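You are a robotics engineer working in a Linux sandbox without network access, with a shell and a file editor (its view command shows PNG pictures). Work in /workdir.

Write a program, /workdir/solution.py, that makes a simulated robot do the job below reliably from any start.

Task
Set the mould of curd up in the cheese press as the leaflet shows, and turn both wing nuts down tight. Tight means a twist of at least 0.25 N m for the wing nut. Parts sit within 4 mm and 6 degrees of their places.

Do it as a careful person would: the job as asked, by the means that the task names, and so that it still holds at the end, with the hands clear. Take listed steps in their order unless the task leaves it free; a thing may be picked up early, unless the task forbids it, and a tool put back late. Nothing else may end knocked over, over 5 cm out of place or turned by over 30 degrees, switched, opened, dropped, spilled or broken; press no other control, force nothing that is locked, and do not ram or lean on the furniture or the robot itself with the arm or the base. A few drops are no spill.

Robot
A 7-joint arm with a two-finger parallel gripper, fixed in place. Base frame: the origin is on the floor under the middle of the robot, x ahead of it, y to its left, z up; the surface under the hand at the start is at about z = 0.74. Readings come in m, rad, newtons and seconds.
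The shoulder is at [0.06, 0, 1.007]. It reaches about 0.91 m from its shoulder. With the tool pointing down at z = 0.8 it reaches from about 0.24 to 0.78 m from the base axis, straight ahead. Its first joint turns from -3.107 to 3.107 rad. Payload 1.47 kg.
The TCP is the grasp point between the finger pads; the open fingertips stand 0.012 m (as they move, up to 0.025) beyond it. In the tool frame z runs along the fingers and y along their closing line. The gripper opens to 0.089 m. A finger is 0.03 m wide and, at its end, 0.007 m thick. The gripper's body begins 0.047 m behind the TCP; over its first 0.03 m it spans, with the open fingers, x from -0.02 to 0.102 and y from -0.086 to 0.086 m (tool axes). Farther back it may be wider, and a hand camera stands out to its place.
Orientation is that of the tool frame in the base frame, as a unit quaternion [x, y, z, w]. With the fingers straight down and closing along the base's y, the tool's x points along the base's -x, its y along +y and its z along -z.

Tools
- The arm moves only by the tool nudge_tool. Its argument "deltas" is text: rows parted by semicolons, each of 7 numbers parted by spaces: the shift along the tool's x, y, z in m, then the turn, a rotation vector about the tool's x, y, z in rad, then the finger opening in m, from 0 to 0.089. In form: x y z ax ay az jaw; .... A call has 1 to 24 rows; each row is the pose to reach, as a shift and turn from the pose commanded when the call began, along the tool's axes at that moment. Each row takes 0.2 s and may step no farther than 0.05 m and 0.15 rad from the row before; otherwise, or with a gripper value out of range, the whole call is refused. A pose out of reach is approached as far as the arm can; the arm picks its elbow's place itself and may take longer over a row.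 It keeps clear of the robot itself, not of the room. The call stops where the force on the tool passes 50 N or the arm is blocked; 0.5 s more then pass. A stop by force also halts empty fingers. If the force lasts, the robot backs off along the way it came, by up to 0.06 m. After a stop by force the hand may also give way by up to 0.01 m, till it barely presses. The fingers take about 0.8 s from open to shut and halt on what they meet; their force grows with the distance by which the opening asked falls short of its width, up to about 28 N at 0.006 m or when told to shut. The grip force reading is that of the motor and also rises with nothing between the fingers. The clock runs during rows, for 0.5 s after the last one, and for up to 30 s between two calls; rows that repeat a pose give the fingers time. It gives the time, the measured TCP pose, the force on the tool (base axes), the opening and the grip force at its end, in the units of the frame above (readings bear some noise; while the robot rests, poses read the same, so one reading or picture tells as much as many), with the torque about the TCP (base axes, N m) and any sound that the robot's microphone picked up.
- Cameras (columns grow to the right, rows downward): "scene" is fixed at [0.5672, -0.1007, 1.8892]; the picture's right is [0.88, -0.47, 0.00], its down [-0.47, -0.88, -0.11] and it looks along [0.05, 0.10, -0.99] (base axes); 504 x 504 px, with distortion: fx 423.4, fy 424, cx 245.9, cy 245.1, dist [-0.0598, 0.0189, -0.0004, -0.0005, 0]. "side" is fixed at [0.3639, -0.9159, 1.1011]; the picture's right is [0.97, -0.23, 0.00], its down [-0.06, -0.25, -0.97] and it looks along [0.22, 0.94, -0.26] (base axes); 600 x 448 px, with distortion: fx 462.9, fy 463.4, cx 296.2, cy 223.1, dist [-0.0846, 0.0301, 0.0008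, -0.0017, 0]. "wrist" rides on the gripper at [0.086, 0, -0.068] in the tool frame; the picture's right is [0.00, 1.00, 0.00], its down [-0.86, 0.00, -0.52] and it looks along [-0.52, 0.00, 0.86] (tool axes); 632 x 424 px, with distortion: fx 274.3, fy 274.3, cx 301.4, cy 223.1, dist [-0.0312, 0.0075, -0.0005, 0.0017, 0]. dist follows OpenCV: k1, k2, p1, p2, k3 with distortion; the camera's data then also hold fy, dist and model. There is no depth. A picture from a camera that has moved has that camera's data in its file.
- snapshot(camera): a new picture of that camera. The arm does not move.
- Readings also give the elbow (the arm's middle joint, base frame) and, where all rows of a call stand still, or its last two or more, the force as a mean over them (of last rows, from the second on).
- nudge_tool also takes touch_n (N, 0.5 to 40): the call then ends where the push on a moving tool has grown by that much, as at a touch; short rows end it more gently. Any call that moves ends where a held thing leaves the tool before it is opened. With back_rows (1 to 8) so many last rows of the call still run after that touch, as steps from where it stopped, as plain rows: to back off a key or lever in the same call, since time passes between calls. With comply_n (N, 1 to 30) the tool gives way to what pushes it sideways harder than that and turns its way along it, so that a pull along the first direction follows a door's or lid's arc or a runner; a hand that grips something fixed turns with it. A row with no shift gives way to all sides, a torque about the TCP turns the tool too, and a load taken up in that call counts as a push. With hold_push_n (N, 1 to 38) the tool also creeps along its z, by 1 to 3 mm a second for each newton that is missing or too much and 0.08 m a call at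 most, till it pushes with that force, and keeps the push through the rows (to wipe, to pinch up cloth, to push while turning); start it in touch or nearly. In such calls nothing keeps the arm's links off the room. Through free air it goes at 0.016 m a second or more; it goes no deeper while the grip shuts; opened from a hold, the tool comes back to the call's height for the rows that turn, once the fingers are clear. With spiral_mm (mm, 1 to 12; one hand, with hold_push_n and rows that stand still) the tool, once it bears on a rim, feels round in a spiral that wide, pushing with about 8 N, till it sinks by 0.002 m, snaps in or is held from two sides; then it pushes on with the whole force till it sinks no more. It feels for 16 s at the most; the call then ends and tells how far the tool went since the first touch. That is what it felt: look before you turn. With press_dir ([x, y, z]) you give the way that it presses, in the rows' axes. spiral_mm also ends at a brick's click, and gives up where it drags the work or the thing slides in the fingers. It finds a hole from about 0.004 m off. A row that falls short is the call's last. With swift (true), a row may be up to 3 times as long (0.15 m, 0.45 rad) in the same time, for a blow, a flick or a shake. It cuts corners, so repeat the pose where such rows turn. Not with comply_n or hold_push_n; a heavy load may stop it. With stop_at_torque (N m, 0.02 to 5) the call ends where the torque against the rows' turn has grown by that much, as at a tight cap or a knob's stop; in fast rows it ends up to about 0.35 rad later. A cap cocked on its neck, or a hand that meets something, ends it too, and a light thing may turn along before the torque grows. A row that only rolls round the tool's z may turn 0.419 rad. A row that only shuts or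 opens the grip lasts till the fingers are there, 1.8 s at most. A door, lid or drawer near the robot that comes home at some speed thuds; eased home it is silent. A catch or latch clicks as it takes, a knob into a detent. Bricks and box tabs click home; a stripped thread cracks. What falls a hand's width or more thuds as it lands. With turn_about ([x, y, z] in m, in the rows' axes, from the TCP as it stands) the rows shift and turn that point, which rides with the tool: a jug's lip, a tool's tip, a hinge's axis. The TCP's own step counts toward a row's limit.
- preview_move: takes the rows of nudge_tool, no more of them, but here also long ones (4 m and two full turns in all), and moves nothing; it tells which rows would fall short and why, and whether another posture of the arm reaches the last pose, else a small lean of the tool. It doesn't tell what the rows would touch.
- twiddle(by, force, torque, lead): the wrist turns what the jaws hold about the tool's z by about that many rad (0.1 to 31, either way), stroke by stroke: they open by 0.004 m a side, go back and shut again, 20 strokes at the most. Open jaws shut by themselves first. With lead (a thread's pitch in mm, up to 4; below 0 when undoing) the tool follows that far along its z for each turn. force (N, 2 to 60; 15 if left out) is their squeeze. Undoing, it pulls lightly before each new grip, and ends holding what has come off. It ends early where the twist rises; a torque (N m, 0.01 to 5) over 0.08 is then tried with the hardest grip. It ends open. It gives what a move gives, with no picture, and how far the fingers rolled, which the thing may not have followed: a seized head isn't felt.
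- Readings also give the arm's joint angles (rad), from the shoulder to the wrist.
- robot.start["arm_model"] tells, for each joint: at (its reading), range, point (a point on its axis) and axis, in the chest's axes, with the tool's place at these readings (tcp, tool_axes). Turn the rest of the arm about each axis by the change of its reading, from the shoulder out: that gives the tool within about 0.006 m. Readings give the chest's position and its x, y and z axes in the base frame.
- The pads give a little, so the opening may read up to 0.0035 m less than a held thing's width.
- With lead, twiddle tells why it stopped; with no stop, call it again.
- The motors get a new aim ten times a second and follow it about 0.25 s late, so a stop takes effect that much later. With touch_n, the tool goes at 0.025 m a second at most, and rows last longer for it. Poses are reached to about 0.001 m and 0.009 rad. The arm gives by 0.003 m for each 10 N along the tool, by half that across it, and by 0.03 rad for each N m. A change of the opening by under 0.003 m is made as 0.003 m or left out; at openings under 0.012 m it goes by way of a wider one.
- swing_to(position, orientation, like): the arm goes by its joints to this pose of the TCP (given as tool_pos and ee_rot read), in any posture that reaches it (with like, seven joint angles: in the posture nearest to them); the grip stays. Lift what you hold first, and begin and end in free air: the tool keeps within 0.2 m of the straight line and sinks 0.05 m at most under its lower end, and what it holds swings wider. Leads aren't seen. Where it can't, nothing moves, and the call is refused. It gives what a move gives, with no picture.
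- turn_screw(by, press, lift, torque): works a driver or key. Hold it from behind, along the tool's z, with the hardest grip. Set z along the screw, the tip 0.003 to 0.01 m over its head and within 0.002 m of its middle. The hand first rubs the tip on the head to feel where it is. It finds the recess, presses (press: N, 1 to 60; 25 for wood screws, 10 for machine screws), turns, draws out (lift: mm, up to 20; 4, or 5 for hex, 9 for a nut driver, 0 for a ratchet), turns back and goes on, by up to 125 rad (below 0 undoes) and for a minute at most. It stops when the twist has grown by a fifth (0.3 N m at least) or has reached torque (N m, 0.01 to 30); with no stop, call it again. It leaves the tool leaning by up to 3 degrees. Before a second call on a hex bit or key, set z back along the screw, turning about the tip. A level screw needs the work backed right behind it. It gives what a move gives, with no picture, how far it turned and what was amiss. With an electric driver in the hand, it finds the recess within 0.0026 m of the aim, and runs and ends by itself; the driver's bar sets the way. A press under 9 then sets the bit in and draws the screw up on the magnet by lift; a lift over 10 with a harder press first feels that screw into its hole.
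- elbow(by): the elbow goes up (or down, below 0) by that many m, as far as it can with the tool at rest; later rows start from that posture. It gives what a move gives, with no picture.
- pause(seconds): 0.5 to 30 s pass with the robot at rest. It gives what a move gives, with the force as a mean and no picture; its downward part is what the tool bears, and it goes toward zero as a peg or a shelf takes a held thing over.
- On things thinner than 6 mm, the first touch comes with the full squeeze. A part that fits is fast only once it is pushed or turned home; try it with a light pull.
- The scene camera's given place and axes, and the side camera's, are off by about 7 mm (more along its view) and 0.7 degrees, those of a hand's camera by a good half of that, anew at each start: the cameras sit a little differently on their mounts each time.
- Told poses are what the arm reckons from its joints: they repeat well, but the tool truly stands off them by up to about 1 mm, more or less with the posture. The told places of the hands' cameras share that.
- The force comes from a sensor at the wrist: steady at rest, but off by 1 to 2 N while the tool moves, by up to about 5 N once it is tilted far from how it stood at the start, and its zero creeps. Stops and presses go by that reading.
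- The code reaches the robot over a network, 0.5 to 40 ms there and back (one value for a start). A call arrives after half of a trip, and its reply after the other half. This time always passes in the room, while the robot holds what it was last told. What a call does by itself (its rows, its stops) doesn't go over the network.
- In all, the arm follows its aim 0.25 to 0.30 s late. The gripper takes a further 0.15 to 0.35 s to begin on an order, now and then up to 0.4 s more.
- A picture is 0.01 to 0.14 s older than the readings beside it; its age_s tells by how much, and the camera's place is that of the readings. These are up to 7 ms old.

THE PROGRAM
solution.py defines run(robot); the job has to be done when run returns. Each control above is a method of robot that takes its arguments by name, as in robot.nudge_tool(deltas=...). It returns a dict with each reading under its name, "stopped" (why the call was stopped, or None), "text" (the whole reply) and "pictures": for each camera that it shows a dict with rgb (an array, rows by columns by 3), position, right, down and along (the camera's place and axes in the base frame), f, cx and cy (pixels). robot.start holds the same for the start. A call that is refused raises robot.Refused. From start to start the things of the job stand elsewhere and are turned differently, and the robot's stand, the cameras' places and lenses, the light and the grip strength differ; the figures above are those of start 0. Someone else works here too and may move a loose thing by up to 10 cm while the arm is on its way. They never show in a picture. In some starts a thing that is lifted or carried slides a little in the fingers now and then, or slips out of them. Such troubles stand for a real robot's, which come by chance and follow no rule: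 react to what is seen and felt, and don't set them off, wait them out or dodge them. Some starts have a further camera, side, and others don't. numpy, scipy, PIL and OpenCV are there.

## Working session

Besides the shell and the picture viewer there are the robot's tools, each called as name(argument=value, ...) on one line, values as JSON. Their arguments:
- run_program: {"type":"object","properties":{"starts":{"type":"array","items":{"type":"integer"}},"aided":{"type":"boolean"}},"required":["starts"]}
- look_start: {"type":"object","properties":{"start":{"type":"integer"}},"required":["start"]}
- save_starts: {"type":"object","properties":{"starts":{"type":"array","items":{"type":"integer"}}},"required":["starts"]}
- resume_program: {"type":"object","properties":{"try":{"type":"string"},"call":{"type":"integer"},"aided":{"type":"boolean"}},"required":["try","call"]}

Start 0 reads:
clock: 0.0
tool_pos: [0.4609, -0.2217, 1.0501]
ee_rot: [0.0, 1.0, 0.0, 0.0]
force: [0.0, 0.0, 0.0]
moment: [0.0, 0.0, 0.0]
finger_gap: 0.0887
gripper_force: 0.0
joint angles: [-0.543, -0.073, 0.035, 1.885, 0.003, 1.33, 2.634]
elbow: [0.0868, -0.014, 1.3031]
chest position: [0.0001, 0.0, 1.007]
chest axes: [[1.0, 0.0001, 0.0], [-0.0001, 1.0, 0.0], [0.0, 0.0, 1.0]]
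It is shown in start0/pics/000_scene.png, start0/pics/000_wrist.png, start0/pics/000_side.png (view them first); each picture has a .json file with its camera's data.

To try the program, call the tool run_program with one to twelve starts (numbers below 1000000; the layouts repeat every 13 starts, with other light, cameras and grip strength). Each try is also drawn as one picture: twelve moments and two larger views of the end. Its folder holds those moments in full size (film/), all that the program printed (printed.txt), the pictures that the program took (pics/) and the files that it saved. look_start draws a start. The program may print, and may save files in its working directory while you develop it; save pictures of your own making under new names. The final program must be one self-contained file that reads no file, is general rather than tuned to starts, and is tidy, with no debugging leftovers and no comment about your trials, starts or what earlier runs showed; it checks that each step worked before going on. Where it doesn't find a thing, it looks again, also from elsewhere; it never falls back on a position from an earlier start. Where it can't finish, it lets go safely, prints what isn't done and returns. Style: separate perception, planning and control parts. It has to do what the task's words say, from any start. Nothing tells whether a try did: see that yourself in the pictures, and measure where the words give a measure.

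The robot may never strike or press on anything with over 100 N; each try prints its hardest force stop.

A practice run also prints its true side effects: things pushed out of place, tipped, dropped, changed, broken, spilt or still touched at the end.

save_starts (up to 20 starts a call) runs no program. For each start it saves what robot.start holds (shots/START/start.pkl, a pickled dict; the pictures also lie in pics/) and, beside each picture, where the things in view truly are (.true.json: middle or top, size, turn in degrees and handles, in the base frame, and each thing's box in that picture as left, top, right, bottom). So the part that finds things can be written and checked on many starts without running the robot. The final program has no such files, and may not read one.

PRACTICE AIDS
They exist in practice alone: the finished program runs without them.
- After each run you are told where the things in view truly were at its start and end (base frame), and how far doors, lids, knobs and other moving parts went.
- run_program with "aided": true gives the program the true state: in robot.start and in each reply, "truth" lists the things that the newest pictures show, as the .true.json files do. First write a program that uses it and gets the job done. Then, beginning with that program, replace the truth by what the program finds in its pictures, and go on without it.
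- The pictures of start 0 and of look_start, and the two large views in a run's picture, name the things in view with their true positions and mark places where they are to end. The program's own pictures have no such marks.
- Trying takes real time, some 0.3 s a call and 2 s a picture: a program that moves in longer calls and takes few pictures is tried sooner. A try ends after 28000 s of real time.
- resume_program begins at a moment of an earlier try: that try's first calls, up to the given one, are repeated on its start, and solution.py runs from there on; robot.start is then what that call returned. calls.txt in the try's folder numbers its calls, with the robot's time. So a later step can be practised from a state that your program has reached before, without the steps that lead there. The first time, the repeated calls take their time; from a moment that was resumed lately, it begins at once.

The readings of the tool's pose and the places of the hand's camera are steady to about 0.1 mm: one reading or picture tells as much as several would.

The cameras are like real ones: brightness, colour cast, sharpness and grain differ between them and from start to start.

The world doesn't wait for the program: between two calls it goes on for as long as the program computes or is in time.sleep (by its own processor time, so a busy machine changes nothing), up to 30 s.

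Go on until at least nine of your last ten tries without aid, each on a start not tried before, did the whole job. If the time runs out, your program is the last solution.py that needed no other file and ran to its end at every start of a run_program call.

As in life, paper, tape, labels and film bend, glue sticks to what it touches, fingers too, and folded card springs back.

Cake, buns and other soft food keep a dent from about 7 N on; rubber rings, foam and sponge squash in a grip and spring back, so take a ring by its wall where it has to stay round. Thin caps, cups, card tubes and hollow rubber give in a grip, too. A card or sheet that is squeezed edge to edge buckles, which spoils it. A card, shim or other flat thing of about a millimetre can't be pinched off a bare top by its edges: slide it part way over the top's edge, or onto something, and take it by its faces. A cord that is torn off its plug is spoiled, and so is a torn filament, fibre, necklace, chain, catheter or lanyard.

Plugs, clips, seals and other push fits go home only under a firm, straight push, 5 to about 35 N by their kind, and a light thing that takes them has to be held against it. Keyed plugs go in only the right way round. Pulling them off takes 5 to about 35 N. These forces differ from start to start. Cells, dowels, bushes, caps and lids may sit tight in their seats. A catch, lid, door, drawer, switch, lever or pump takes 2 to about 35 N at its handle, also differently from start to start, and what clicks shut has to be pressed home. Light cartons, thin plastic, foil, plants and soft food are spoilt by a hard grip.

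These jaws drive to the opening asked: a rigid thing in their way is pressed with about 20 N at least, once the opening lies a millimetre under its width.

```bash
cd /workdir; ls -laR . | head -50; cat start0/pics/*.json; nproc; free -g; python3 -c "import cv2, scipy, numpy, sys; print(cv2.__version__, scipy.__version__, numpy.__version__, sys.version)"
```

```text
.:
total 16
drwxr-xr-x  4 agent agent 4096 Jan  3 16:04 .
drwxr-xr-x 22 root  root  4096 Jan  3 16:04 ..
drwxr-xr-x  2 agent agent 4096 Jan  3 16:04 pics
drwxr-xr-x  3 agent agent 4096 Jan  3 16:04 start0

./pics:
total 8
drwxr-xr-x 2 agent agent 4096 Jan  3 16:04 .
drwxr-xr-x 4 agent agent 4096 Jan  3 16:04 ..

./start0:
total 12
drwxr-xr-x 3 agent agent 4096 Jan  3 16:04 .
drwxr-xr-x 4 agent agent 4096 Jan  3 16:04 ..
drwxr-xr-x 2 agent agent 4096 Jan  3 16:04 pics

./start0/pics:
total 1112
drwxr-xr-x 2 agent agent   4096 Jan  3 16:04 .
drwxr-xr-x 3 agent agent   4096 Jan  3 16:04 ..
-rw-r--r-- 1 agent agent    277 Jan  1  1970 000_scene.json
-rw-r--r-- 1 agent agent 329229 Jan  1  1970 000_scene.png
-rw-r--r-- 1 agent agent    277 Jan  1  1970 000_side.json
-rw-r--r-- 1 agent agent 431164 Jan  1  1970 000_side.png
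-rw-r--r-- 1 agent agent    273 Jan  1  1970 000_wrist.json
-rw-r--r-- 1 agent agent 350571 Jan  1  1970 000_wrist.png
{"position": [0.5672, -0.1007, 1.8892], "right": [0.882, -0.4713, 0.0], "down": [-0.4685, -0.8766, -0.1098], "along": [0.0517, 0.0968, -0.994], "f": 423.4, "cx": 245.9, "cy": 245.1, "fy": 424.0, "dist": [-0.0598, 0.0189, -0.0004, -0.0005, 0], "model": "radial", "age_s": 0.069}{"position": [0.3639, -0.9159, 1.1011], "right": [0.9735, -0.2285, 0.0], "down": [-0.0583, -0.2484, -0.9669], "along": [0.221, 0.9413, -0.2551], "f": 462.9, "cx": 296.2, "cy": 223.1, "fy": 463.4, "dist": [-0.0846, 0.0301, 0.0008, -0.0017, 0], "model": "radial", "age_s": 0.061}{"position": [0.3743, -0.2216, 1.1188], "right": [0.0002, 1.0, -0.0004], "down": [0.8555, 0.0, 0.5178], "along": [0.5178, -0.0005, -0.8555], "f": 274.3, "cx": 301.4, "cy": 223.1, "fy": 274.3, "dist": [-0.0312, 0.0075, -0.0005, 0.0017, 0], "model": "radial", "age_s": 0.035}2
               total        used        free      shared  buff/cache   available
Mem:               3           0           3           0           0           3
Swap:              0           0           0
4.12.0 1.16.1 2.3.5 3.13.15 (main, Aug  5 2026, 12:25:43) [GCC 15.3.0]
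```

View /workdir/start0/pics/000_scene.png

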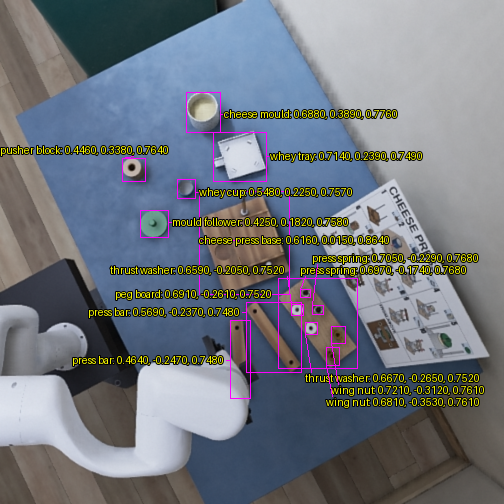

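View /workdir/start0/pics/000_wrist.png

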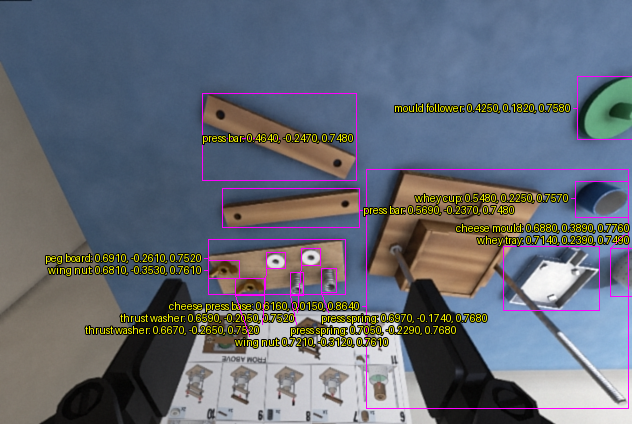

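View /workdir/start0/pics/000_side.png

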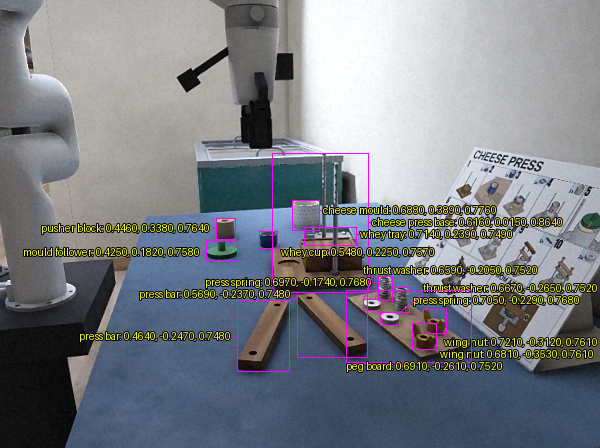

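save_starts(starts=[0,1,2,3,4,5,6,7,8,9,10,11,12])

```text
shots/0: start.pkl, pics/000_scene.true.json, pics/000_wrist.true.json, pics/000_side.true.json
shots/1: start.pkl, pics/000_scene.true.json, pics/000_wrist.true.json, pics/000_side.true.json
shots/2: start.pkl, pics/000_scene.true.json, pics/000_wrist.true.json, pics/000_side.true.json
shots/3: start.pkl, pics/000_scene.true.json, pics/000_wrist.true.json, pics/000_side.true.json
shots/4: start.pkl, pics/000_scene.true.json, pics/000_wrist.true.json, pics/000_side.true.json
shots/5: start.pkl, pics/000_scene.true.json, pics/000_wrist.true.json, pics/000_side.true.json
shots/6: start.pkl, pics/000_scene.true.json, pics/000_wrist.true.json, pics/000_side.true.json
shots/7: start.pkl, pics/000_scene.true.json, pics/000_wrist.true.json, pics/000_side.true.json
shots/8: start.pkl, pics/000_scene.true.json, pics/000_wrist.true.json, pics/000_side.true.json
shots/9: start.pkl, pics/000_scene.true.json, pics/000_wrist.true.json, pics/000_side.true.json
shots/10: start.pkl, pics/000_scene.true.json, pics/000_wrist.true.json, pics/000_side.true.json
shots/11: start.pkl, pics/000_scene.true.json, pics/000_wrist.true.json, pics/000_side.true.json
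shots/12: start.pkl, pics/000_scene.true.json, pics/000_wrist.true.json, pics/000_side.true.json
```

```bash
cd /workdir; ls shots/0 shots/0/pics; cat shots/0/pics/000_scene.true.json; echo; python3 -c "
import pickle
d=pickle.load(open('shots/0/start.pkl','rb'))
for k,v in d.items():
    if k=='pictures':
        for c,p in v.items(): print(c,{a:(b if a!='rgb' else b.shape) for a,b in p.items()})
    else: print(k,v)
"
```

```text
shots/0:
pics
start.pkl

shots/0/pics:
000_scene.json
000_scene.png
000_scene.true.json
000_side.json
000_side.png
000_side.true.json
000_wrist.json
000_wrist.png
000_wrist.true.json
{"time_s": 0.0, "things": [{"name": "cheese press base", "centre": [0.616, 0.015, 0.864], "size": [0.216, 0.184, 0.247], "yaw": -98.0, "tilt": 0, "foot_top_z": [0.74, 0.987], "box": [199, 191, 289, 294]}, {"name": "whey cup", "centre": [0.548, 0.225, 0.757], "size": [0.045, 0.045, 0.033], "yaw": -103.0, "tilt": 0, "foot_top_z": [0.74, 0.773], "box": [177, 179, 195, 198]}, {"name": "whey tray", "centre": [0.714, 0.239, 0.749], "size": [0.112, 0.13, 0.018], "yaw": -101.0, "tilt": 0, "foot_top_z": [0.74, 0.758], "box": [213, 132, 266, 181]}, {"name": "cheese mould", "centre": [0.688, 0.389, 0.776], "size": [0.082, 0.082, 0.072], "yaw": -111.0, "tilt": 0, "foot_top_z": [0.74, 0.812], "box": [186, 92, 220, 132]}, {"name": "mould follower", "centre": [0.425, 0.182, 0.758], "size": [0.074, 0.074, 0.036], "yaw": -125.0, "tilt": 0, "foot_top_z": [0.74, 0.776], "box": [140, 210, 168, 237]}, {"name": "pusher block", "centre": [0.446, 0.338, 0.764], "size": [0.05, 0.05, 0.048], "yaw": -102.0, "tilt": 0, "foot_top_z": [0.74, 0.788], "box": [122, 158, 145, 181]}, {"name": "press bar", "centre": [0.464, -0.247, 0.748], "size": [0.204, 0.034, 0.016], "yaw": -113.0, "tilt": 0, "foot_top_z":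 [0.74, 0.756], "box": [230, 320, 250, 398]}, {"name": "press spring", "centre": [0.697, -0.174, 0.768], "size": [0.023, 0.023, 0.04], "yaw": -82.0, "tilt": 0, "foot_top_z": [0.748, 0.788], "box": [300, 289, 310, 297]}, {"name": "thrust washer", "centre": [0.659, -0.205, 0.752], "size": [0.03, 0.03, 0.008], "yaw": -82.0, "tilt": 0, "foot_top_z": [0.748, 0.756], "box": [291, 304, 303, 315]}, {"name": "press bar", "centre": [0.569, -0.237, 0.748], "size": [0.204, 0.034, 0.016], "yaw": -82.0, "tilt": 0, "foot_top_z": [0.74, 0.756], "box": [246, 302, 301, 372]}, {"name": "press spring", "centre": [0.705, -0.229, 0.768], "size": [0.023, 0.023, 0.04], "yaw": -82.0, "tilt": 0, "foot_top_z": [0.748, 0.788], "box": [312, 305, 323, 314]}, {"name": "thrust washer", "centre": [0.667, -0.265, 0.752], "size": [0.03, 0.03, 0.008], "yaw": -82.0, "tilt": 0, "foot_top_z": [0.748, 0.756], "box": [305, 322, 317, 334]}, {"name": "wing nut", "centre": [0.721, -0.312, 0.761], "size": [0.052, 0.021, 0.027], "yaw": -82.0, "tilt": 0, "foot_top_z": [0.748, 0.775], "box": [331, 326, 345, 343]}, {"name": "wing nut", "centre": [0.681, -0.353, 0.761], "size": [0.052, 0.021, 0.027], "yaw": -82.0, "tilt": 0, "foot_top_z": [0.748, 0.775], "box": [326, 347, 339, 365]}, {"name": "peg board", "centre": [0.691, -0.261, 0.752], "size": [0.23, 0.09, 0.024], "yaw": -82.0, "tilt": 0, "foot_top_z": [0.74, 0.764], "box": [278, 278, 357, 368]}]}
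stopped None
text clock: 0.0
tool_pos: [0.4609, -0.2217, 1.0501]
ee_rot: [0.0, 1.0, 0.0, 0.0]
force: [0.0, 0.0, 0.0]
moment: [0.0, 0.0, 0.0]
finger_gap: 0.0887
gripper_force: 0.0
joint angles: [-0.543, -0.073, 0.035, 1.885, 0.003, 1.33, 2.634]
elbow: [0.0868, -0.014, 1.3031]
chest position: [0.0001, 0.0, 1.007]
chest axes: [[1.0, 0.0001, 0.0], [-0.0001, 1.0, 0.0], [0.0, 0.0, 1.0]]
clock 0.0
tool_pos [0.4609, -0.2217, 1.0501]
ee_rot [0.0, 1.0, 0.0, 0.0]
force [0.0, 0.0, 0.0]
moment [0.0, 0.0, 0.0]
finger_gap 0.0887
gripper_force 0.0
joint angles [-0.543, -0.073, 0.035, 1.885, 0.003, 1.33, 2.634]
elbow [0.0868, -0.014, 1.3031]
chest position [0.0001, 0.0, 1.007]
chest axes [[1.0, 0.0001, 0.0], [-0.0001, 1.0, 0.0], [0.0, 0.0, 1.0]]
scene {'position': array([ 0.5672, -0.1007,  1.8892]), 'right': array([ 0.882 , -0.4713,  0.    ]), 'down': array([-0.4685, -0.8766, -0.1098]), 'along': array([ 0.0517,  0.0968, -0.994 ]), 'f': 423.4, 'cx': 245.9, 'cy': 245.1, 'fy': 424.0, 'dist': array([-0.0598,  0.0189, -0.0004, -0.0005,  0.    ]), 'model': 'radial', 'age_s': 0.069, 'rgb': (504, 504, 3)}
wrist {'position': array([ 0.3743, -0.2216,  1.1188]), 'right': array([ 2.e-04,  1.e+00, -4.e-04]), 'down': array([0.8555, 0.    , 0.5178]), 'along': array([ 5.178e-01, -5.000e-04, -8.555e-01]), 'f': 274.3, 'cx': 301.4, 'cy': 223.1, 'fy': 274.3, 'dist': array([-0.0312,  0.0075, -0.0005,  0.0017,  0.    ]), 'model': 'radial', 'age_s': 0.035, 'rgb': (424, 632, 3)}
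side {'position': array([ 0.3639, -0.9159,  1.1011]), 'right': array([ 0.9735, -0.2285,  0.    ]), 'down': array([-0.0583, -0.2484, -0.9669]), 'along': array([ 0.221 ,  0.9413, -0.2551]), 'f': 462.9, 'cx': 296.2, 'cy': 223.1, 'fy': 463.4, 'dist': array([-0.0846,  0.0301,  0.0008, -0.0017,  0.    ]), 'model': 'radial', 'age_s': 0.061, 'rgb': (448, 600, 3)}
arm_model {'at': [-0.54245, -0.0733, 0.0356, 1.88443, 0.00297, 1.33029, 2.63405], 'range': [[-3.05433, 3.05433], [-2.02458, 2.05949], [-3.05433, 3.05433], [-0.05236, 3.15905], [-3.05433, 3.05433], [-1.65806, 3.10669], [-3.05433, 3.05433]], 'point': [[0.06, 0.0, 0.0], [0.06, 0.0, 0.0], [0.0416, 0.0111, 0.2922], [0.0874, -0.0143, 0.2961], [0.3943, -0.1848, 0.2898], [0.3943, -0.1848, 0.2898], [0.4608, -0.2217, 0.1928]], 'axis': [[0.0, 0.0, 1.0], [0.5163, 0.8564, 0.0], [-0.0628, 0.0379, 0.9973], [0.4855, 0.8742, -0.0026], [0.8488, -0.4721, -0.238], [0.4861, 0.8739, 0.0002], [0.0003, 0.0001, -1.0]], 'slides': [False, False, False, False, False, False, False], 'tcp': [0.4608, -0.2217, 0.043], 'tool_axes': [[-1.0, 0.0001, -0.0003], [0.0001, 1.0, 0.0001], [0.0003, 0.0001, -1.0]]}
```

```bash
cd /workdir; mkdir -p view; python3 -c "
import cv2, numpy as np, os
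for cam in ['scene','wrist','side']:
    ims=[]
    for s in range(13):
        p=f'shots/{s}/pics/000_{cam}.png'
        im=cv2.imread(p) if os.path.exists(p) else None
        print(s,cam,None if im is None else im.shape)
        if im is None: continue
        im=cv2.resize(im,(500,int(500*im.shape[0]/im.shape[1]))) 
        c=np.zeros((500 if cam=='scene' else 380,500,3),np.uint8); h=min(c.shape[0],im.shape[0]); c[:h]=im[:h]
        cv2.putText(c,str(s),(10,30),0,1,(0,0,255),2)
        ims.append(c)
    while len(ims)%4: ims.append(np.zeros_like(ims[0]))
    cv2.imwrite(f'view/all_{cam}.png',np.vstack([np.hstack(ims[i:i+4]) for i in range(0,len(ims),4)]))
"
```

```text
0 scene (504, 504, 3)
1 scene (504, 504, 3)
2 scene (504, 504, 3)
3 scene (504, 504, 3)
4 scene (504, 504, 3)
5 scene (504, 504, 3)
6 scene (504, 504, 3)
7 scene (504, 504, 3)
8 scene (504, 504, 3)
9 scene (504, 504, 3)
10 scene (504, 504, 3)
11 scene (504, 504, 3)
12 scene (504, 504, 3)
0 wrist (424, 632, 3)
1 wrist (424, 632, 3)
2 wrist (424, 632, 3)
3 wrist (424, 632, 3)
4 wrist (424, 632, 3)
5 wrist (424, 632, 3)
6 wrist (424, 632, 3)
7 wrist (424, 632, 3)
8 wrist (424, 632, 3)
9 wrist (424, 632, 3)
10 wrist (424, 632, 3)
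11 wrist (424, 632, 3)
12 wrist (424, 632, 3)
0 side (448, 600, 3)
1 side (448, 600, 3)
2 side (448, 600, 3)
3 side (448, 600, 3)
4 side (448, 600, 3)
5 side (448, 600, 3)
6 side (448, 600, 3)
7 side (448, 600, 3)
8 side (448, 600, 3)
9 side (448, 600, 3)
10 side (448, 600, 3)
11 side (448, 600, 3)
12 side (448, 600, 3)
```

View /workdir/view/all_scene.png

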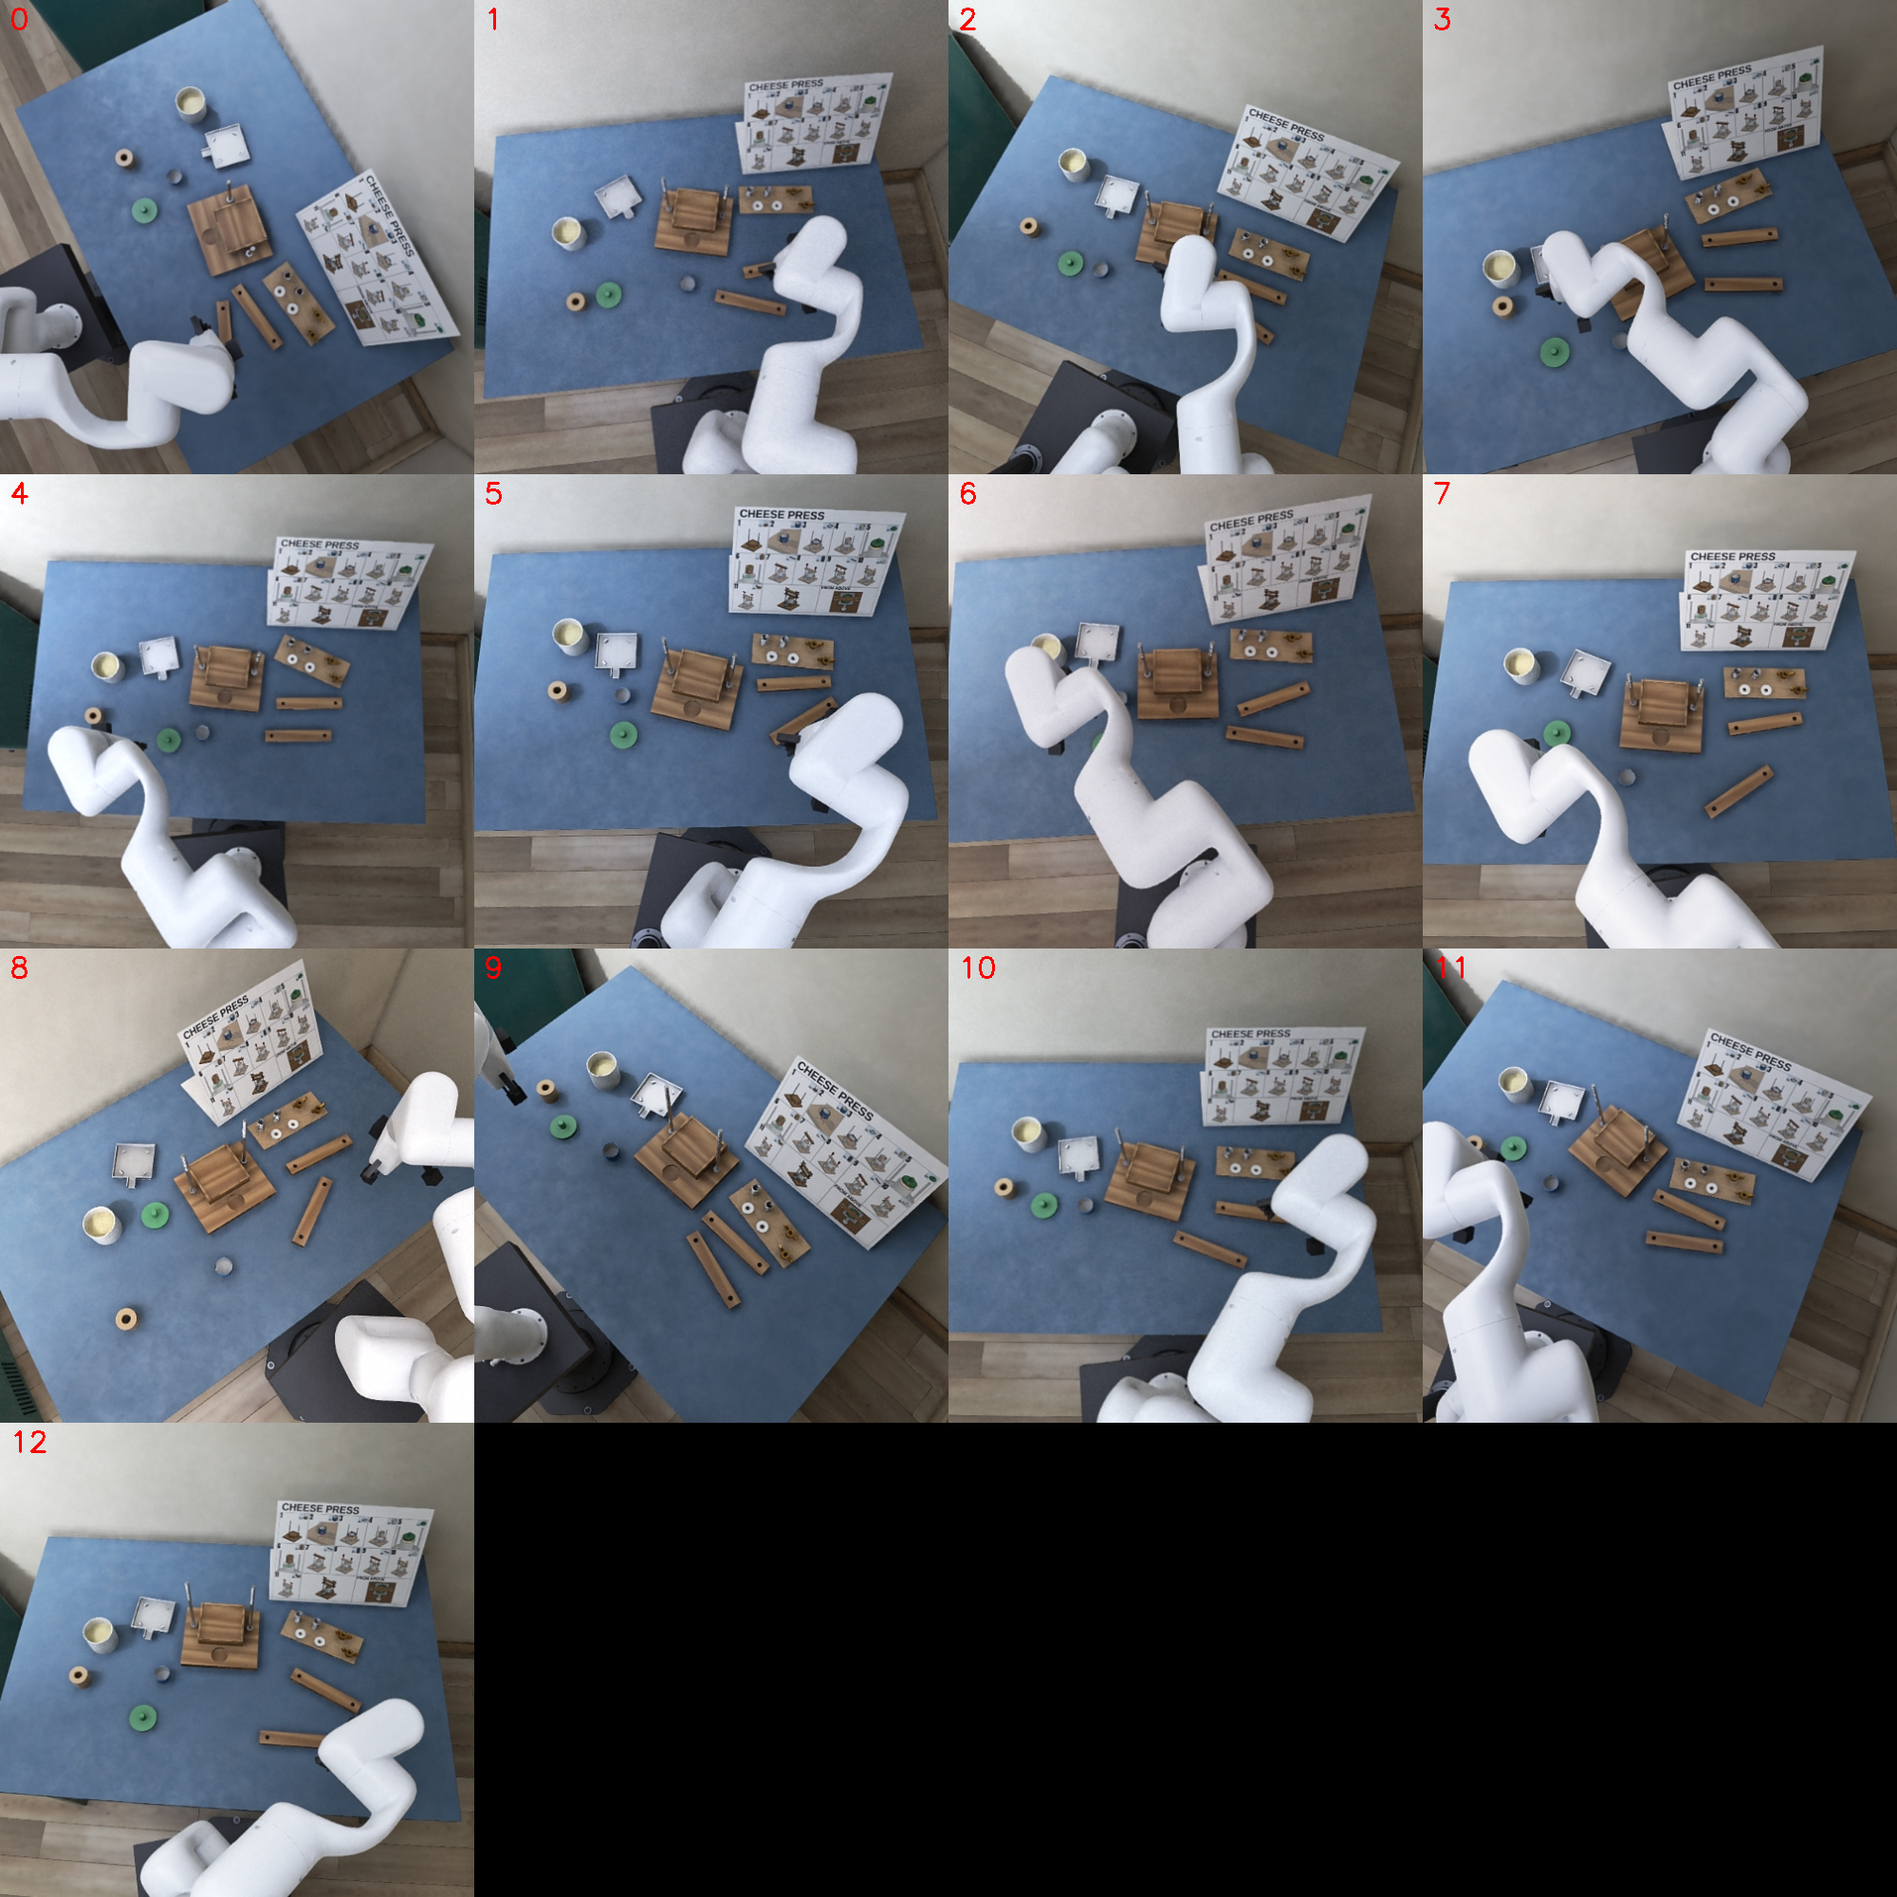

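View /workdir/view/all_side.png

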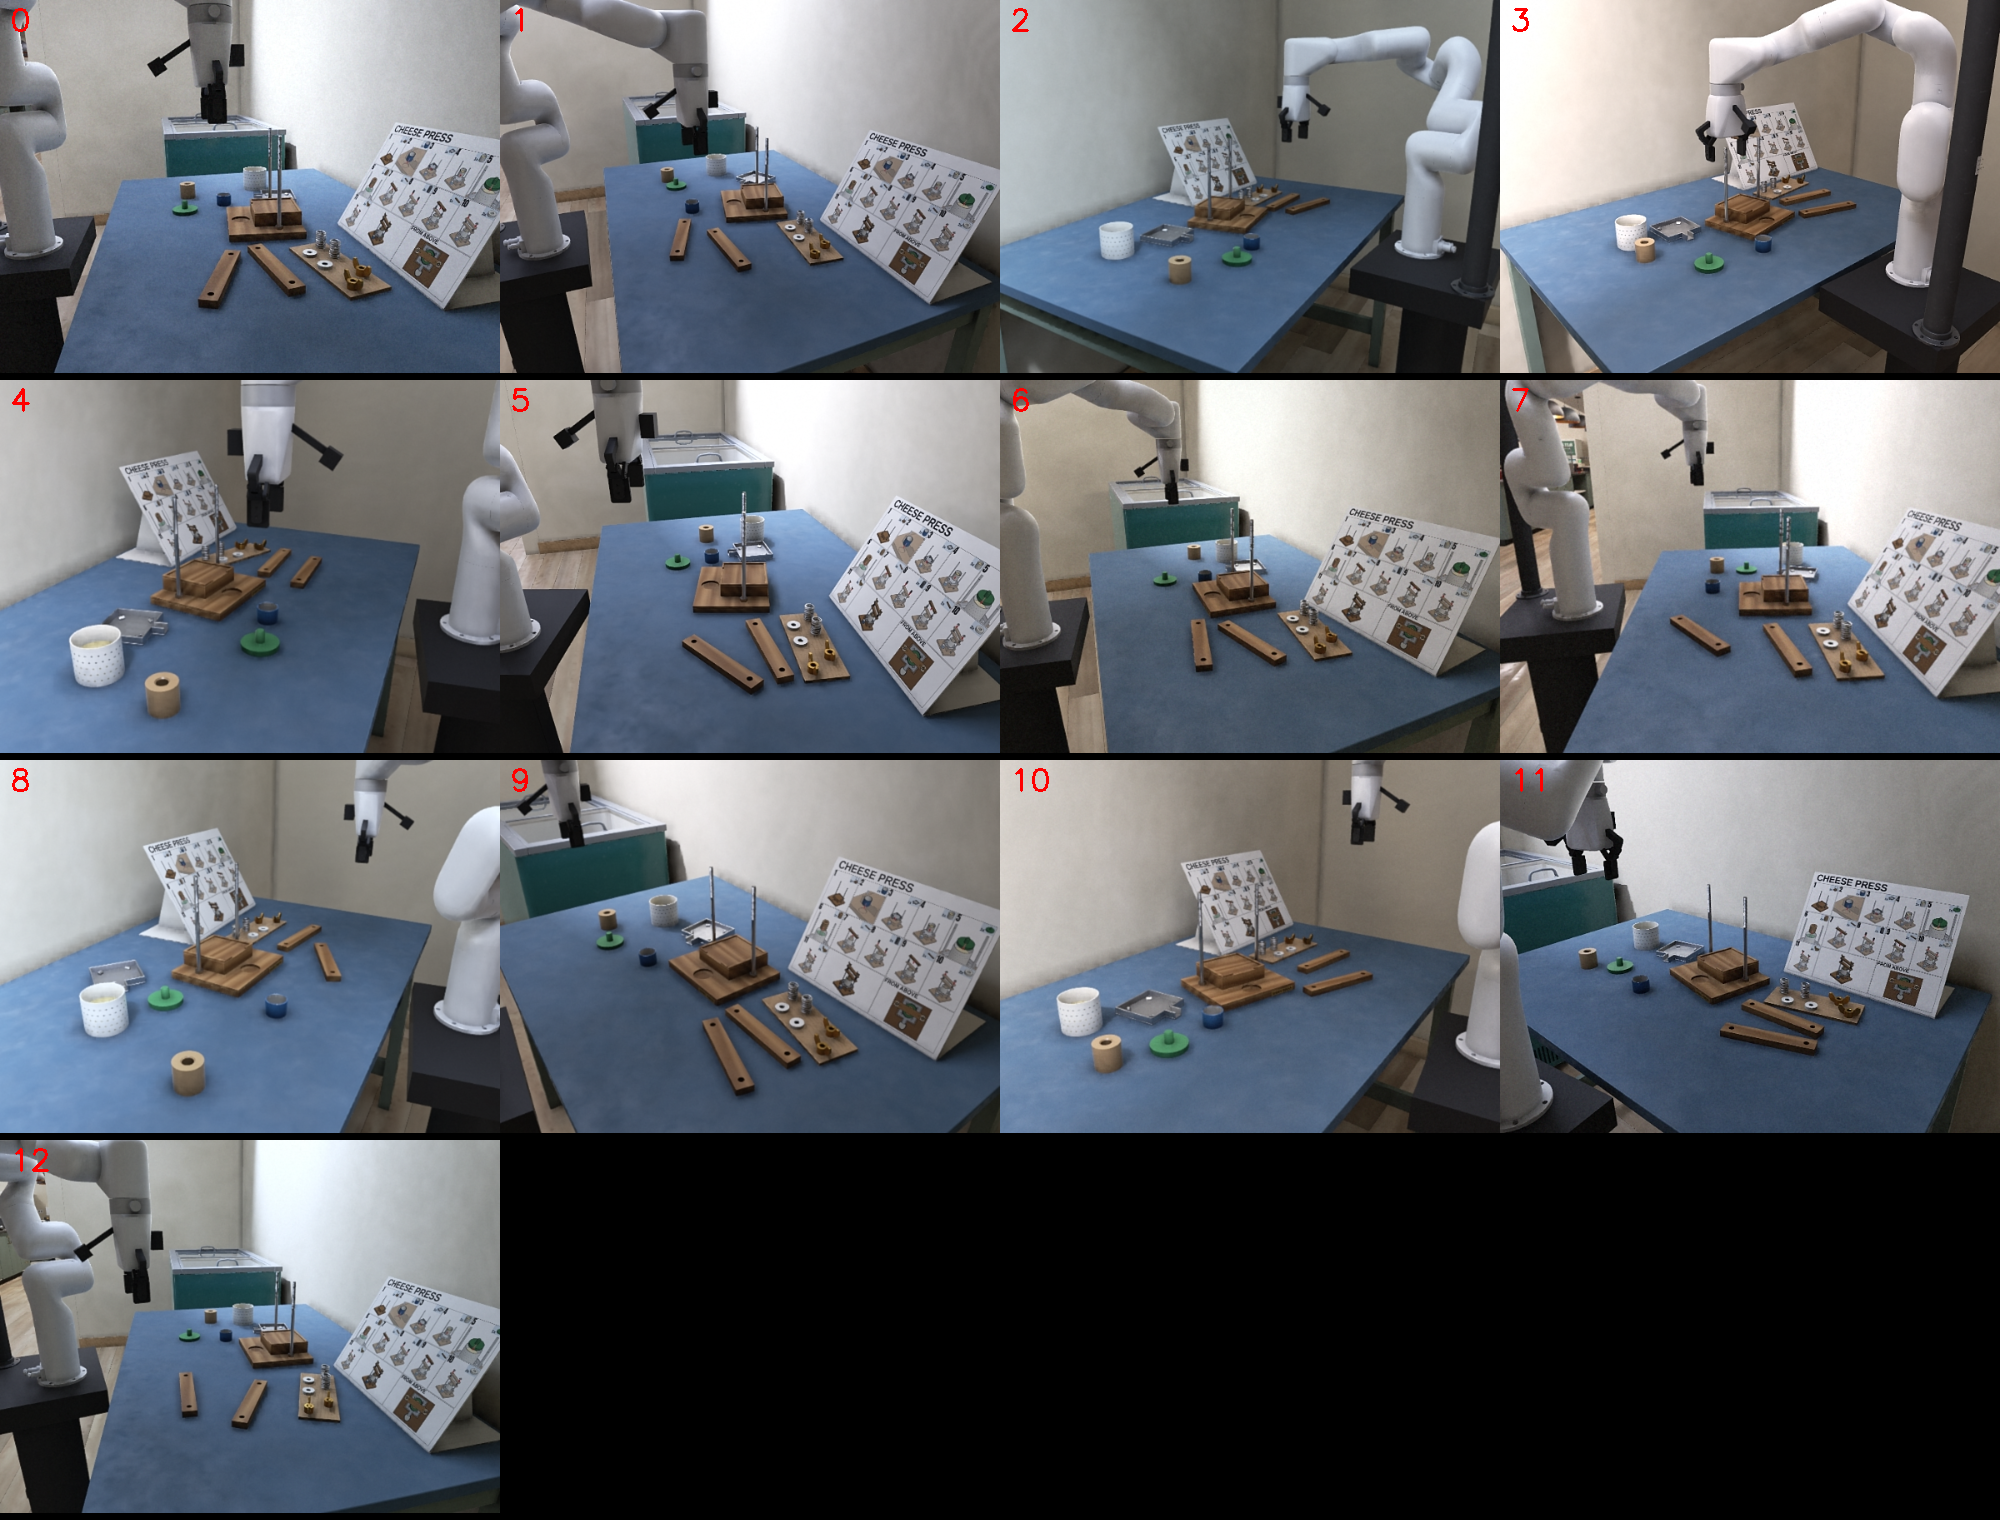

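```bash
cd /workdir; python3 -c "
import json,pickle
for s in range(13):
    T={}
    d=pickle.load(open(f'shots/{s}/start.pkl','rb'))
    print('==',s,d['tool_pos'],d['ee_rot'],d['joint angles'],d['chest position'], 'wrist', d['pictures']['wrist']['f'], d['pictures']['wrist']['cx'])
    seen=set()
    out=[]
    for c in ['scene','side','wrist']:
        for t in json.load(open(f'shots/{s}/pics/000_{c}.true.json'))['things']:
            k=(t['name'],tuple(t['centre']))
            if k in seen: continue
            seen.add(k)
            out.append(t)
    print('  '+'; '.join(f\"{t['name'].split()[-1]} {t['centre'][0]:.3f},{t['centre'][1]:.3f},{t['yaw']:.0f}\" for t in out if t['name'] not in ('press spring','thrust washer','wing nut')), out[0]['foot_top_z'])
    print('  ', {(t['name'].split()[-1],tuple(t['size'])) for t in out} if s in (0,5) else '')
"
```

```text
== 0 [0.4609, -0.2217, 1.0501] [0.0, 1.0, 0.0, 0.0] [-0.543, -0.073, 0.035, 1.885, 0.003, 1.33, 2.634] [0.0001, 0.0, 1.007] wrist 274.3 301.4
  base 0.616,0.015,-98; cup 0.548,0.225,-103; tray 0.714,0.239,-101; mould 0.688,0.389,-111; follower 0.425,0.182,-125; block 0.446,0.338,-102; bar 0.464,-0.247,-113; bar 0.569,-0.237,-82; board 0.691,-0.261,-82 [0.74, 0.987]
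   {('tray', (0.112, 0.13, 0.018)), ('board', (0.23, 0.09, 0.024)), ('nut', (0.052, 0.021, 0.027)), ('cup', (0.045, 0.045, 0.033)), ('washer', (0.03, 0.03, 0.008)), ('mould', (0.082, 0.082, 0.072)), ('spring', (0.023, 0.023, 0.04)), ('block', (0.05, 0.05, 0.048)), ('base', (0.216, 0.184, 0.247)), ('follower', (0.074, 0.074, 0.036)), ('bar', (0.204, 0.034, 0.016))}
== 1 [0.4293, -0.1725, 1.0171] [0.001, 1.0, 0.0, 0.0] [-0.757, -0.246, 0.29, 2.143, 0.073, 1.237, 2.642] [-0.0001, -0.0001, 1.007] wrist 274.3 301.4
  base 0.665,0.020,-106; cup 0.480,0.068,-106; tray 0.773,0.236,-66; mould 0.677,0.390,-78; follower 0.486,0.297,-93; block 0.474,0.383,-79; bar 0.400,-0.104,-111; bar 0.493,-0.203,-88; board 0.705,-0.244,-98 [0.74, 0.987]
   
== 2 [0.4575, -0.0211, 1.0059] [0.0, 1.0, 0.0, 0.001] [1.37, -0.78, -1.086, 2.152, -0.677, 1.454, -2.609] [0.0, 0.0001, 1.0071] wrist 274.3 301.4
  base 0.620,0.090,-74; cup 0.430,0.242,-81; tray 0.649,0.316,-80; mould 0.681,0.477,-117; follower 0.408,0.335,-69; block 0.447,0.494,-96; bar 0.485,-0.178,-100; bar 0.580,-0.170,-85; board 0.696,-0.179,-85 [0.74, 0.987]
   
== 3 [0.4696, 0.2539, 1.0] [0.0, 1.0, -0.001, 0.0] [0.401, 0.021, 0.155, 1.922, -0.005, 1.199, -2.583] [-0.0, -0.0001, 1.0069] wrist 274.3 301.4
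  base 0.558,0.100,-74; cup 0.392,0.193,-89; tray 0.626,0.317,-87; mould 0.638,0.454,-74; follower 0.403,0.359,-123; block 0.539,0.464,-74; bar 0.468,-0.149,-103; bar 0.596,-0.176,-96 [0.74, 0.987]
   
== 4 [0.4363, 0.2604, 1.0224] [0.0, 1.0, 0.0, 0.0] [0.607, -0.07, -0.002, 1.958, 0.0, 1.251, -2.536] [-0.0, -0.0, 1.007] wrist 274.3 301.4
  base 0.634,-0.018,-102; cup 0.475,0.073,-128; tray 0.719,0.187,-85; mould 0.703,0.343,-71; follower 0.463,0.180,-96; block 0.558,0.397,-91; bar 0.436,-0.218,-95; bar 0.533,-0.266,-95 [0.74, 0.987]
   
== 5 [0.386, -0.0686, 1.0945] [-0.002, 1.0, 0.001, 0.001] [-0.581, -0.511, 0.272, 2.133, 0.134, 1.503, 2.789] [-0.0001, -0.0001, 1.0069] wrist 274.3 301.4
  base 0.554,0.201,-91; cup 0.488,0.393,-73; tray 0.601,0.446,-77; mould 0.617,0.576,-71; follower 0.387,0.365,-52; block 0.460,0.563,-77; bar 0.533,-0.098,-46; bar 0.630,-0.054,-74 [0.74, 0.987]
   {('tray', (0.112, 0.13, 0.018)), ('nut', (0.052, 0.021, 0.027)), ('cup', (0.045, 0.045, 0.033)), ('washer', (0.03, 0.03, 0.008)), ('mould', (0.082, 0.082, 0.072)), ('spring', (0.023, 0.023, 0.04)), ('block', (0.05, 0.05, 0.048)), ('base', (0.216, 0.184, 0.247)), ('follower', (0.074, 0.074, 0.036)), ('bar', (0.204, 0.034, 0.016))}
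== 6 [0.437, 0.3071, 1.0072] [0.001, 1.0, 0.001, 0.0] [0.606, 0.031, 0.079, 1.888, 0.0, 1.22, -2.456] [-0.0002, 0.0001, 1.007] wrist 274.3 301.4
  base 0.573,0.094,-86; cup 0.524,0.247,-101; tray 0.677,0.327,-93; mould 0.644,0.451,-87; follower 0.398,0.275,-105; block 0.529,0.509,-59; bar 0.441,-0.144,-96; bar 0.548,-0.169,-68 [0.74, 0.987]
   
== 7 [0.4114, 0.2114, 1.0593] [0.001, 1.0, 0.002, 0.0] [0.944, -0.253, -0.354, 2.023, -0.086, 1.356, -2.522] [0.0001, 0.0, 1.0069] wrist 274.3 301.4
  base 0.579,-0.053,-103; cup 0.430,0.064,-113; tray 0.728,0.147,-121; mould 0.773,0.310,-106; follower 0.576,0.236,-91; block 0.477,0.262,-75; bar 0.352,-0.221,-65; bar 0.520,-0.327,-89 [0.74, 0.987]
   
== 8 [0.3171, -0.259, 1.0058] [0.0, 1.0, 0.0, 0.0] [-0.819, -0.379, 0.024, 2.304, 0.009, 1.216, 2.344] [-0.0001, 0.0, 1.0071] wrist 274.3 301.4
  base 0.591,-0.042,-101; cup 0.428,0.111,-70; tray 0.814,0.101,-135; mould 0.720,0.270,-95; follower 0.659,0.150,-98; block 0.494,0.368,-129; bar 0.377,-0.165,-70; bar 0.477,-0.302,-105; board 0.617,-0.321,-101 [0.74, 0.987]
   
== 9 [0.3993, 0.3548, 1.0568] [0.001, 1.0, 0.0, 0.0] [0.782, 0.038, 0.024, 1.738, 0.0, 1.365, -2.332] [-0.0001, 0.0, 1.0069] wrist 274.3 301.4
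  base 0.646,0.080,-85; cup 0.509,0.227,-77; tray 0.702,0.282,-72; mould 0.643,0.434,-102; follower 0.456,0.382,-115; block 0.487,0.494,-49; bar 0.503,-0.183,-101; bar 0.589,-0.171,-86 [0.74, 0.987]
   
== 10 [0.4247, -0.2936, 1.0934] [0.001, 1.0, 0.001, 0.001] [-0.513, -0.031, -0.162, 1.714, -0.003, 1.459, 2.47] [0.0001, 0.0002, 1.0067] wrist 274.3 301.4
  base 0.631,-0.012,-113; cup 0.576,0.173,-117; tray 0.722,0.188,-89; mould 0.804,0.322,-119; follower 0.594,0.291,-77; block 0.649,0.393,-96; bar 0.419,-0.153,-118; bar 0.509,-0.285,-105; board 0.654,-0.323,-101 [0.74, 0.987]
   
== 11 [0.3795, 0.0963, 1.0757] [0.0, 1.0, -0.001, 0.0] [1.192, -0.658, -0.634, 2.173, -0.372, 1.531, -2.461] [0.0001, 0.0001, 1.0069] wrist 274.3 301.4
  base 0.644,-0.030,-112; cup 0.492,0.111,-73; tray 0.728,0.178,-87; mould 0.736,0.314,-111; follower 0.559,0.257,-96; block 0.528,0.354,-103; bar 0.452,-0.282,-80; bar 0.540,-0.269,-98 [0.74, 0.987]
   
== 12 [0.2299, -0.2852, 1.0175] [0.0, 1.0, 0.0, 0.0] [-1.005, -0.499, -0.023, 2.363, -0.012, 1.278, 2.119] [-0.0001, 0.0001, 1.007] wrist 274.3 301.4
  base 0.671,-0.095,-105; cup 0.586,0.087,-139; tray 0.772,0.094,-111; mould 0.730,0.244,-121; follower 0.475,0.155,-99; block 0.617,0.312,-121; bar 0.338,-0.242,-105; bar 0.458,-0.350,-132 [0.74, 0.987]
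   
```

```bash
mkdir -p /workdir/dev; cd /workdir/dev; cat > cam.py <<'E'
import numpy as np, cv2, json, pickle
class Cam:
    def __init__(s,d):
        s.p=np.array(d['position'],float); R=np.array([d['right'],d['down'],d['along']],float)
        u,_,vt=np.linalg.svd(R); s.R=u@vt
        s.K=np.array([[d['f'],0,d['cx']],[0,d.get('fy',d['f']),d['cy']],[0,0,1.]]); s.dist=np.array(d.get('dist',[0]*5),float)
        s.rgb=d.get('rgb')
    def proj(s,P):
        P=np.atleast_2d(P); c=(P-s.p)@s.R.T
        return cv2.projectPoints(c,np.zeros(3),np.zeros(3),s.K,s.dist)[0][:,0]
    def ray(s,uv):
        n=cv2.undistortPoints(np.array(uv,float).reshape(-1,1,2),s.K,s.dist)[:,0]
        d=np.c_[n,np.ones(len(n))]@s.R
        return d/np.linalg.norm(d,axis=1,keepdims=True)
    def onz(s,uv,z):
        d=s.ray(uv); return s.p+d*((z-s.p[2])/d[:,2])[:,None]
def load(png):
    d=json.load(open(png[:-4]+'.json')); d['rgb']=cv2.imread(png)[...,::-1].copy(); return Cam(d)
def tri(obs):
    A=np.zeros((3,3));b=np.zeros(3)
    for c,uv in obs:
        d=c.ray([uv])[0]; M=np.eye(3)-np.outer(d,d); A+=M; b+=M@c.p
    return np.linalg.solve(A,b)
E
python3 -c "
from cam import *
a=load('../shots/0/pics/000_scene.png'); b=load('../shots/0/pics/000_side.png')
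print(tri([(a,(395,180)),(b,(475,147))]), a.onz([(385,367),(315,225)],0.745), tri([(a,(385,367)),(b,(537,371))]))
"
```

```text
[ 0.96235699 -0.04259716  1.00928178] [[ 0.79990539 -0.45192624  0.745     ]
 [ 0.81968732 -0.02967729  0.745     ]] [ 0.80615638 -0.45656136  0.74457637]
```

```bash
cd /workdir/dev; cat > lib0.py <<'E'
import numpy as np, cv2, pickle, os
from scipy.spatial.transform import Rotation as Rot
CAM_T=np.array([0.086,0,-0.068])
def down(yaw=0.0, pitch=0.0):
    """yaw 0: camera toward robot. pitch>0: fingers lean away from camera side"""
    R0=np.array([[-1,0,0],[0,1,0],[0,0,-1.]])
    return Rot.from_rotvec([0,0,yaw]).as_matrix()@Rot.from_rotvec([0,-pitch,0]).as_matrix()@R0
class Arm:
    def __init__(s,robot):
        s.r=robot; s.take(robot.start); s.jaw=min(0.089,robot.start['finger_gap']); s.n=0
    def take(s,o):
        s.o=o; s.p=np.array(o['tool_pos'],float); s.R=Rot.from_quat(o['ee_rot']).as_matrix()
    def go(s,p,R=None,jaw=None,step=0.045,astep=0.13,hold=0,**kw):
        p=np.array(p,float); R=s.R if R is None else R
        if jaw is not None: s.jaw=jaw
        while True:
            d=s.R.T@(p-s.p); w=Rot.from_matrix(s.R.T@R).as_rotvec()
            n=max(1,int(np.ceil(max(np.linalg.norm(d)/step,np.linalg.norm(w)/astep))))
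            m=min(n,24-hold)
            rows=[np.r_[d*i/n,w*i/n,s.jaw] for i in list(range(1,m+1))+[m]*hold]
            o=s.r.nudge_tool(deltas='; '.join(' '.join(f'{v:.5f}' for v in r) for r in rows),**kw)
            s.take(o)
            if m==n or o['stopped']: return o
    def snap(s,cam='wrist'):
        return s.r.snapshot(camera=cam)
E
cat > t1.py <<'E'
def run(robot):
    a=Arm(robot)
    print(os.getcwd(), os.listdir('.'))
    o=a.go(a.p+[0,0,0.02]); print(o['text'], o.keys(), o['pictures'].keys())
    R=down(0,np.radians(30))
    bl=np.array([0.82,-0.03,0.745]); ex=np.array([-0.047,-0.999,0]); ey=np.array([0.473,-0.022,0.88]); n=np.array([-0.88,0.04,0.473])
    look=R@np.array([-0.52,0,0.855])
    for v,us in [(0.27,[0.36,0.26,0.16,0.06]),(0.19,[0.08,0.16,0.26,0.36]),(0.11,[0.36,0.26,0.17])]:
        for u in us:
            c=bl+u*ex+v*ey-look*0.165
            p=c-R@CAM_T
            if v==0.27 and u==0.36: a.go([0.6,-0.35,1.08],R)
            o=a.go(p,R); print(p,o['tool_pos'],o['stopped'],o['force'])
            o=a.snap()
    print(o['text'], o.keys())
    a.go([0.5,-0.25,1.05],down())
    print(robot.preview_move(deltas='-0.3 0 0 0 0 0 0.089; -0.4 0 0 0 0 0 0.089')['text'])
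E
cat lib0.py t1.py > ../solution.py
```

```text
(no output)
```

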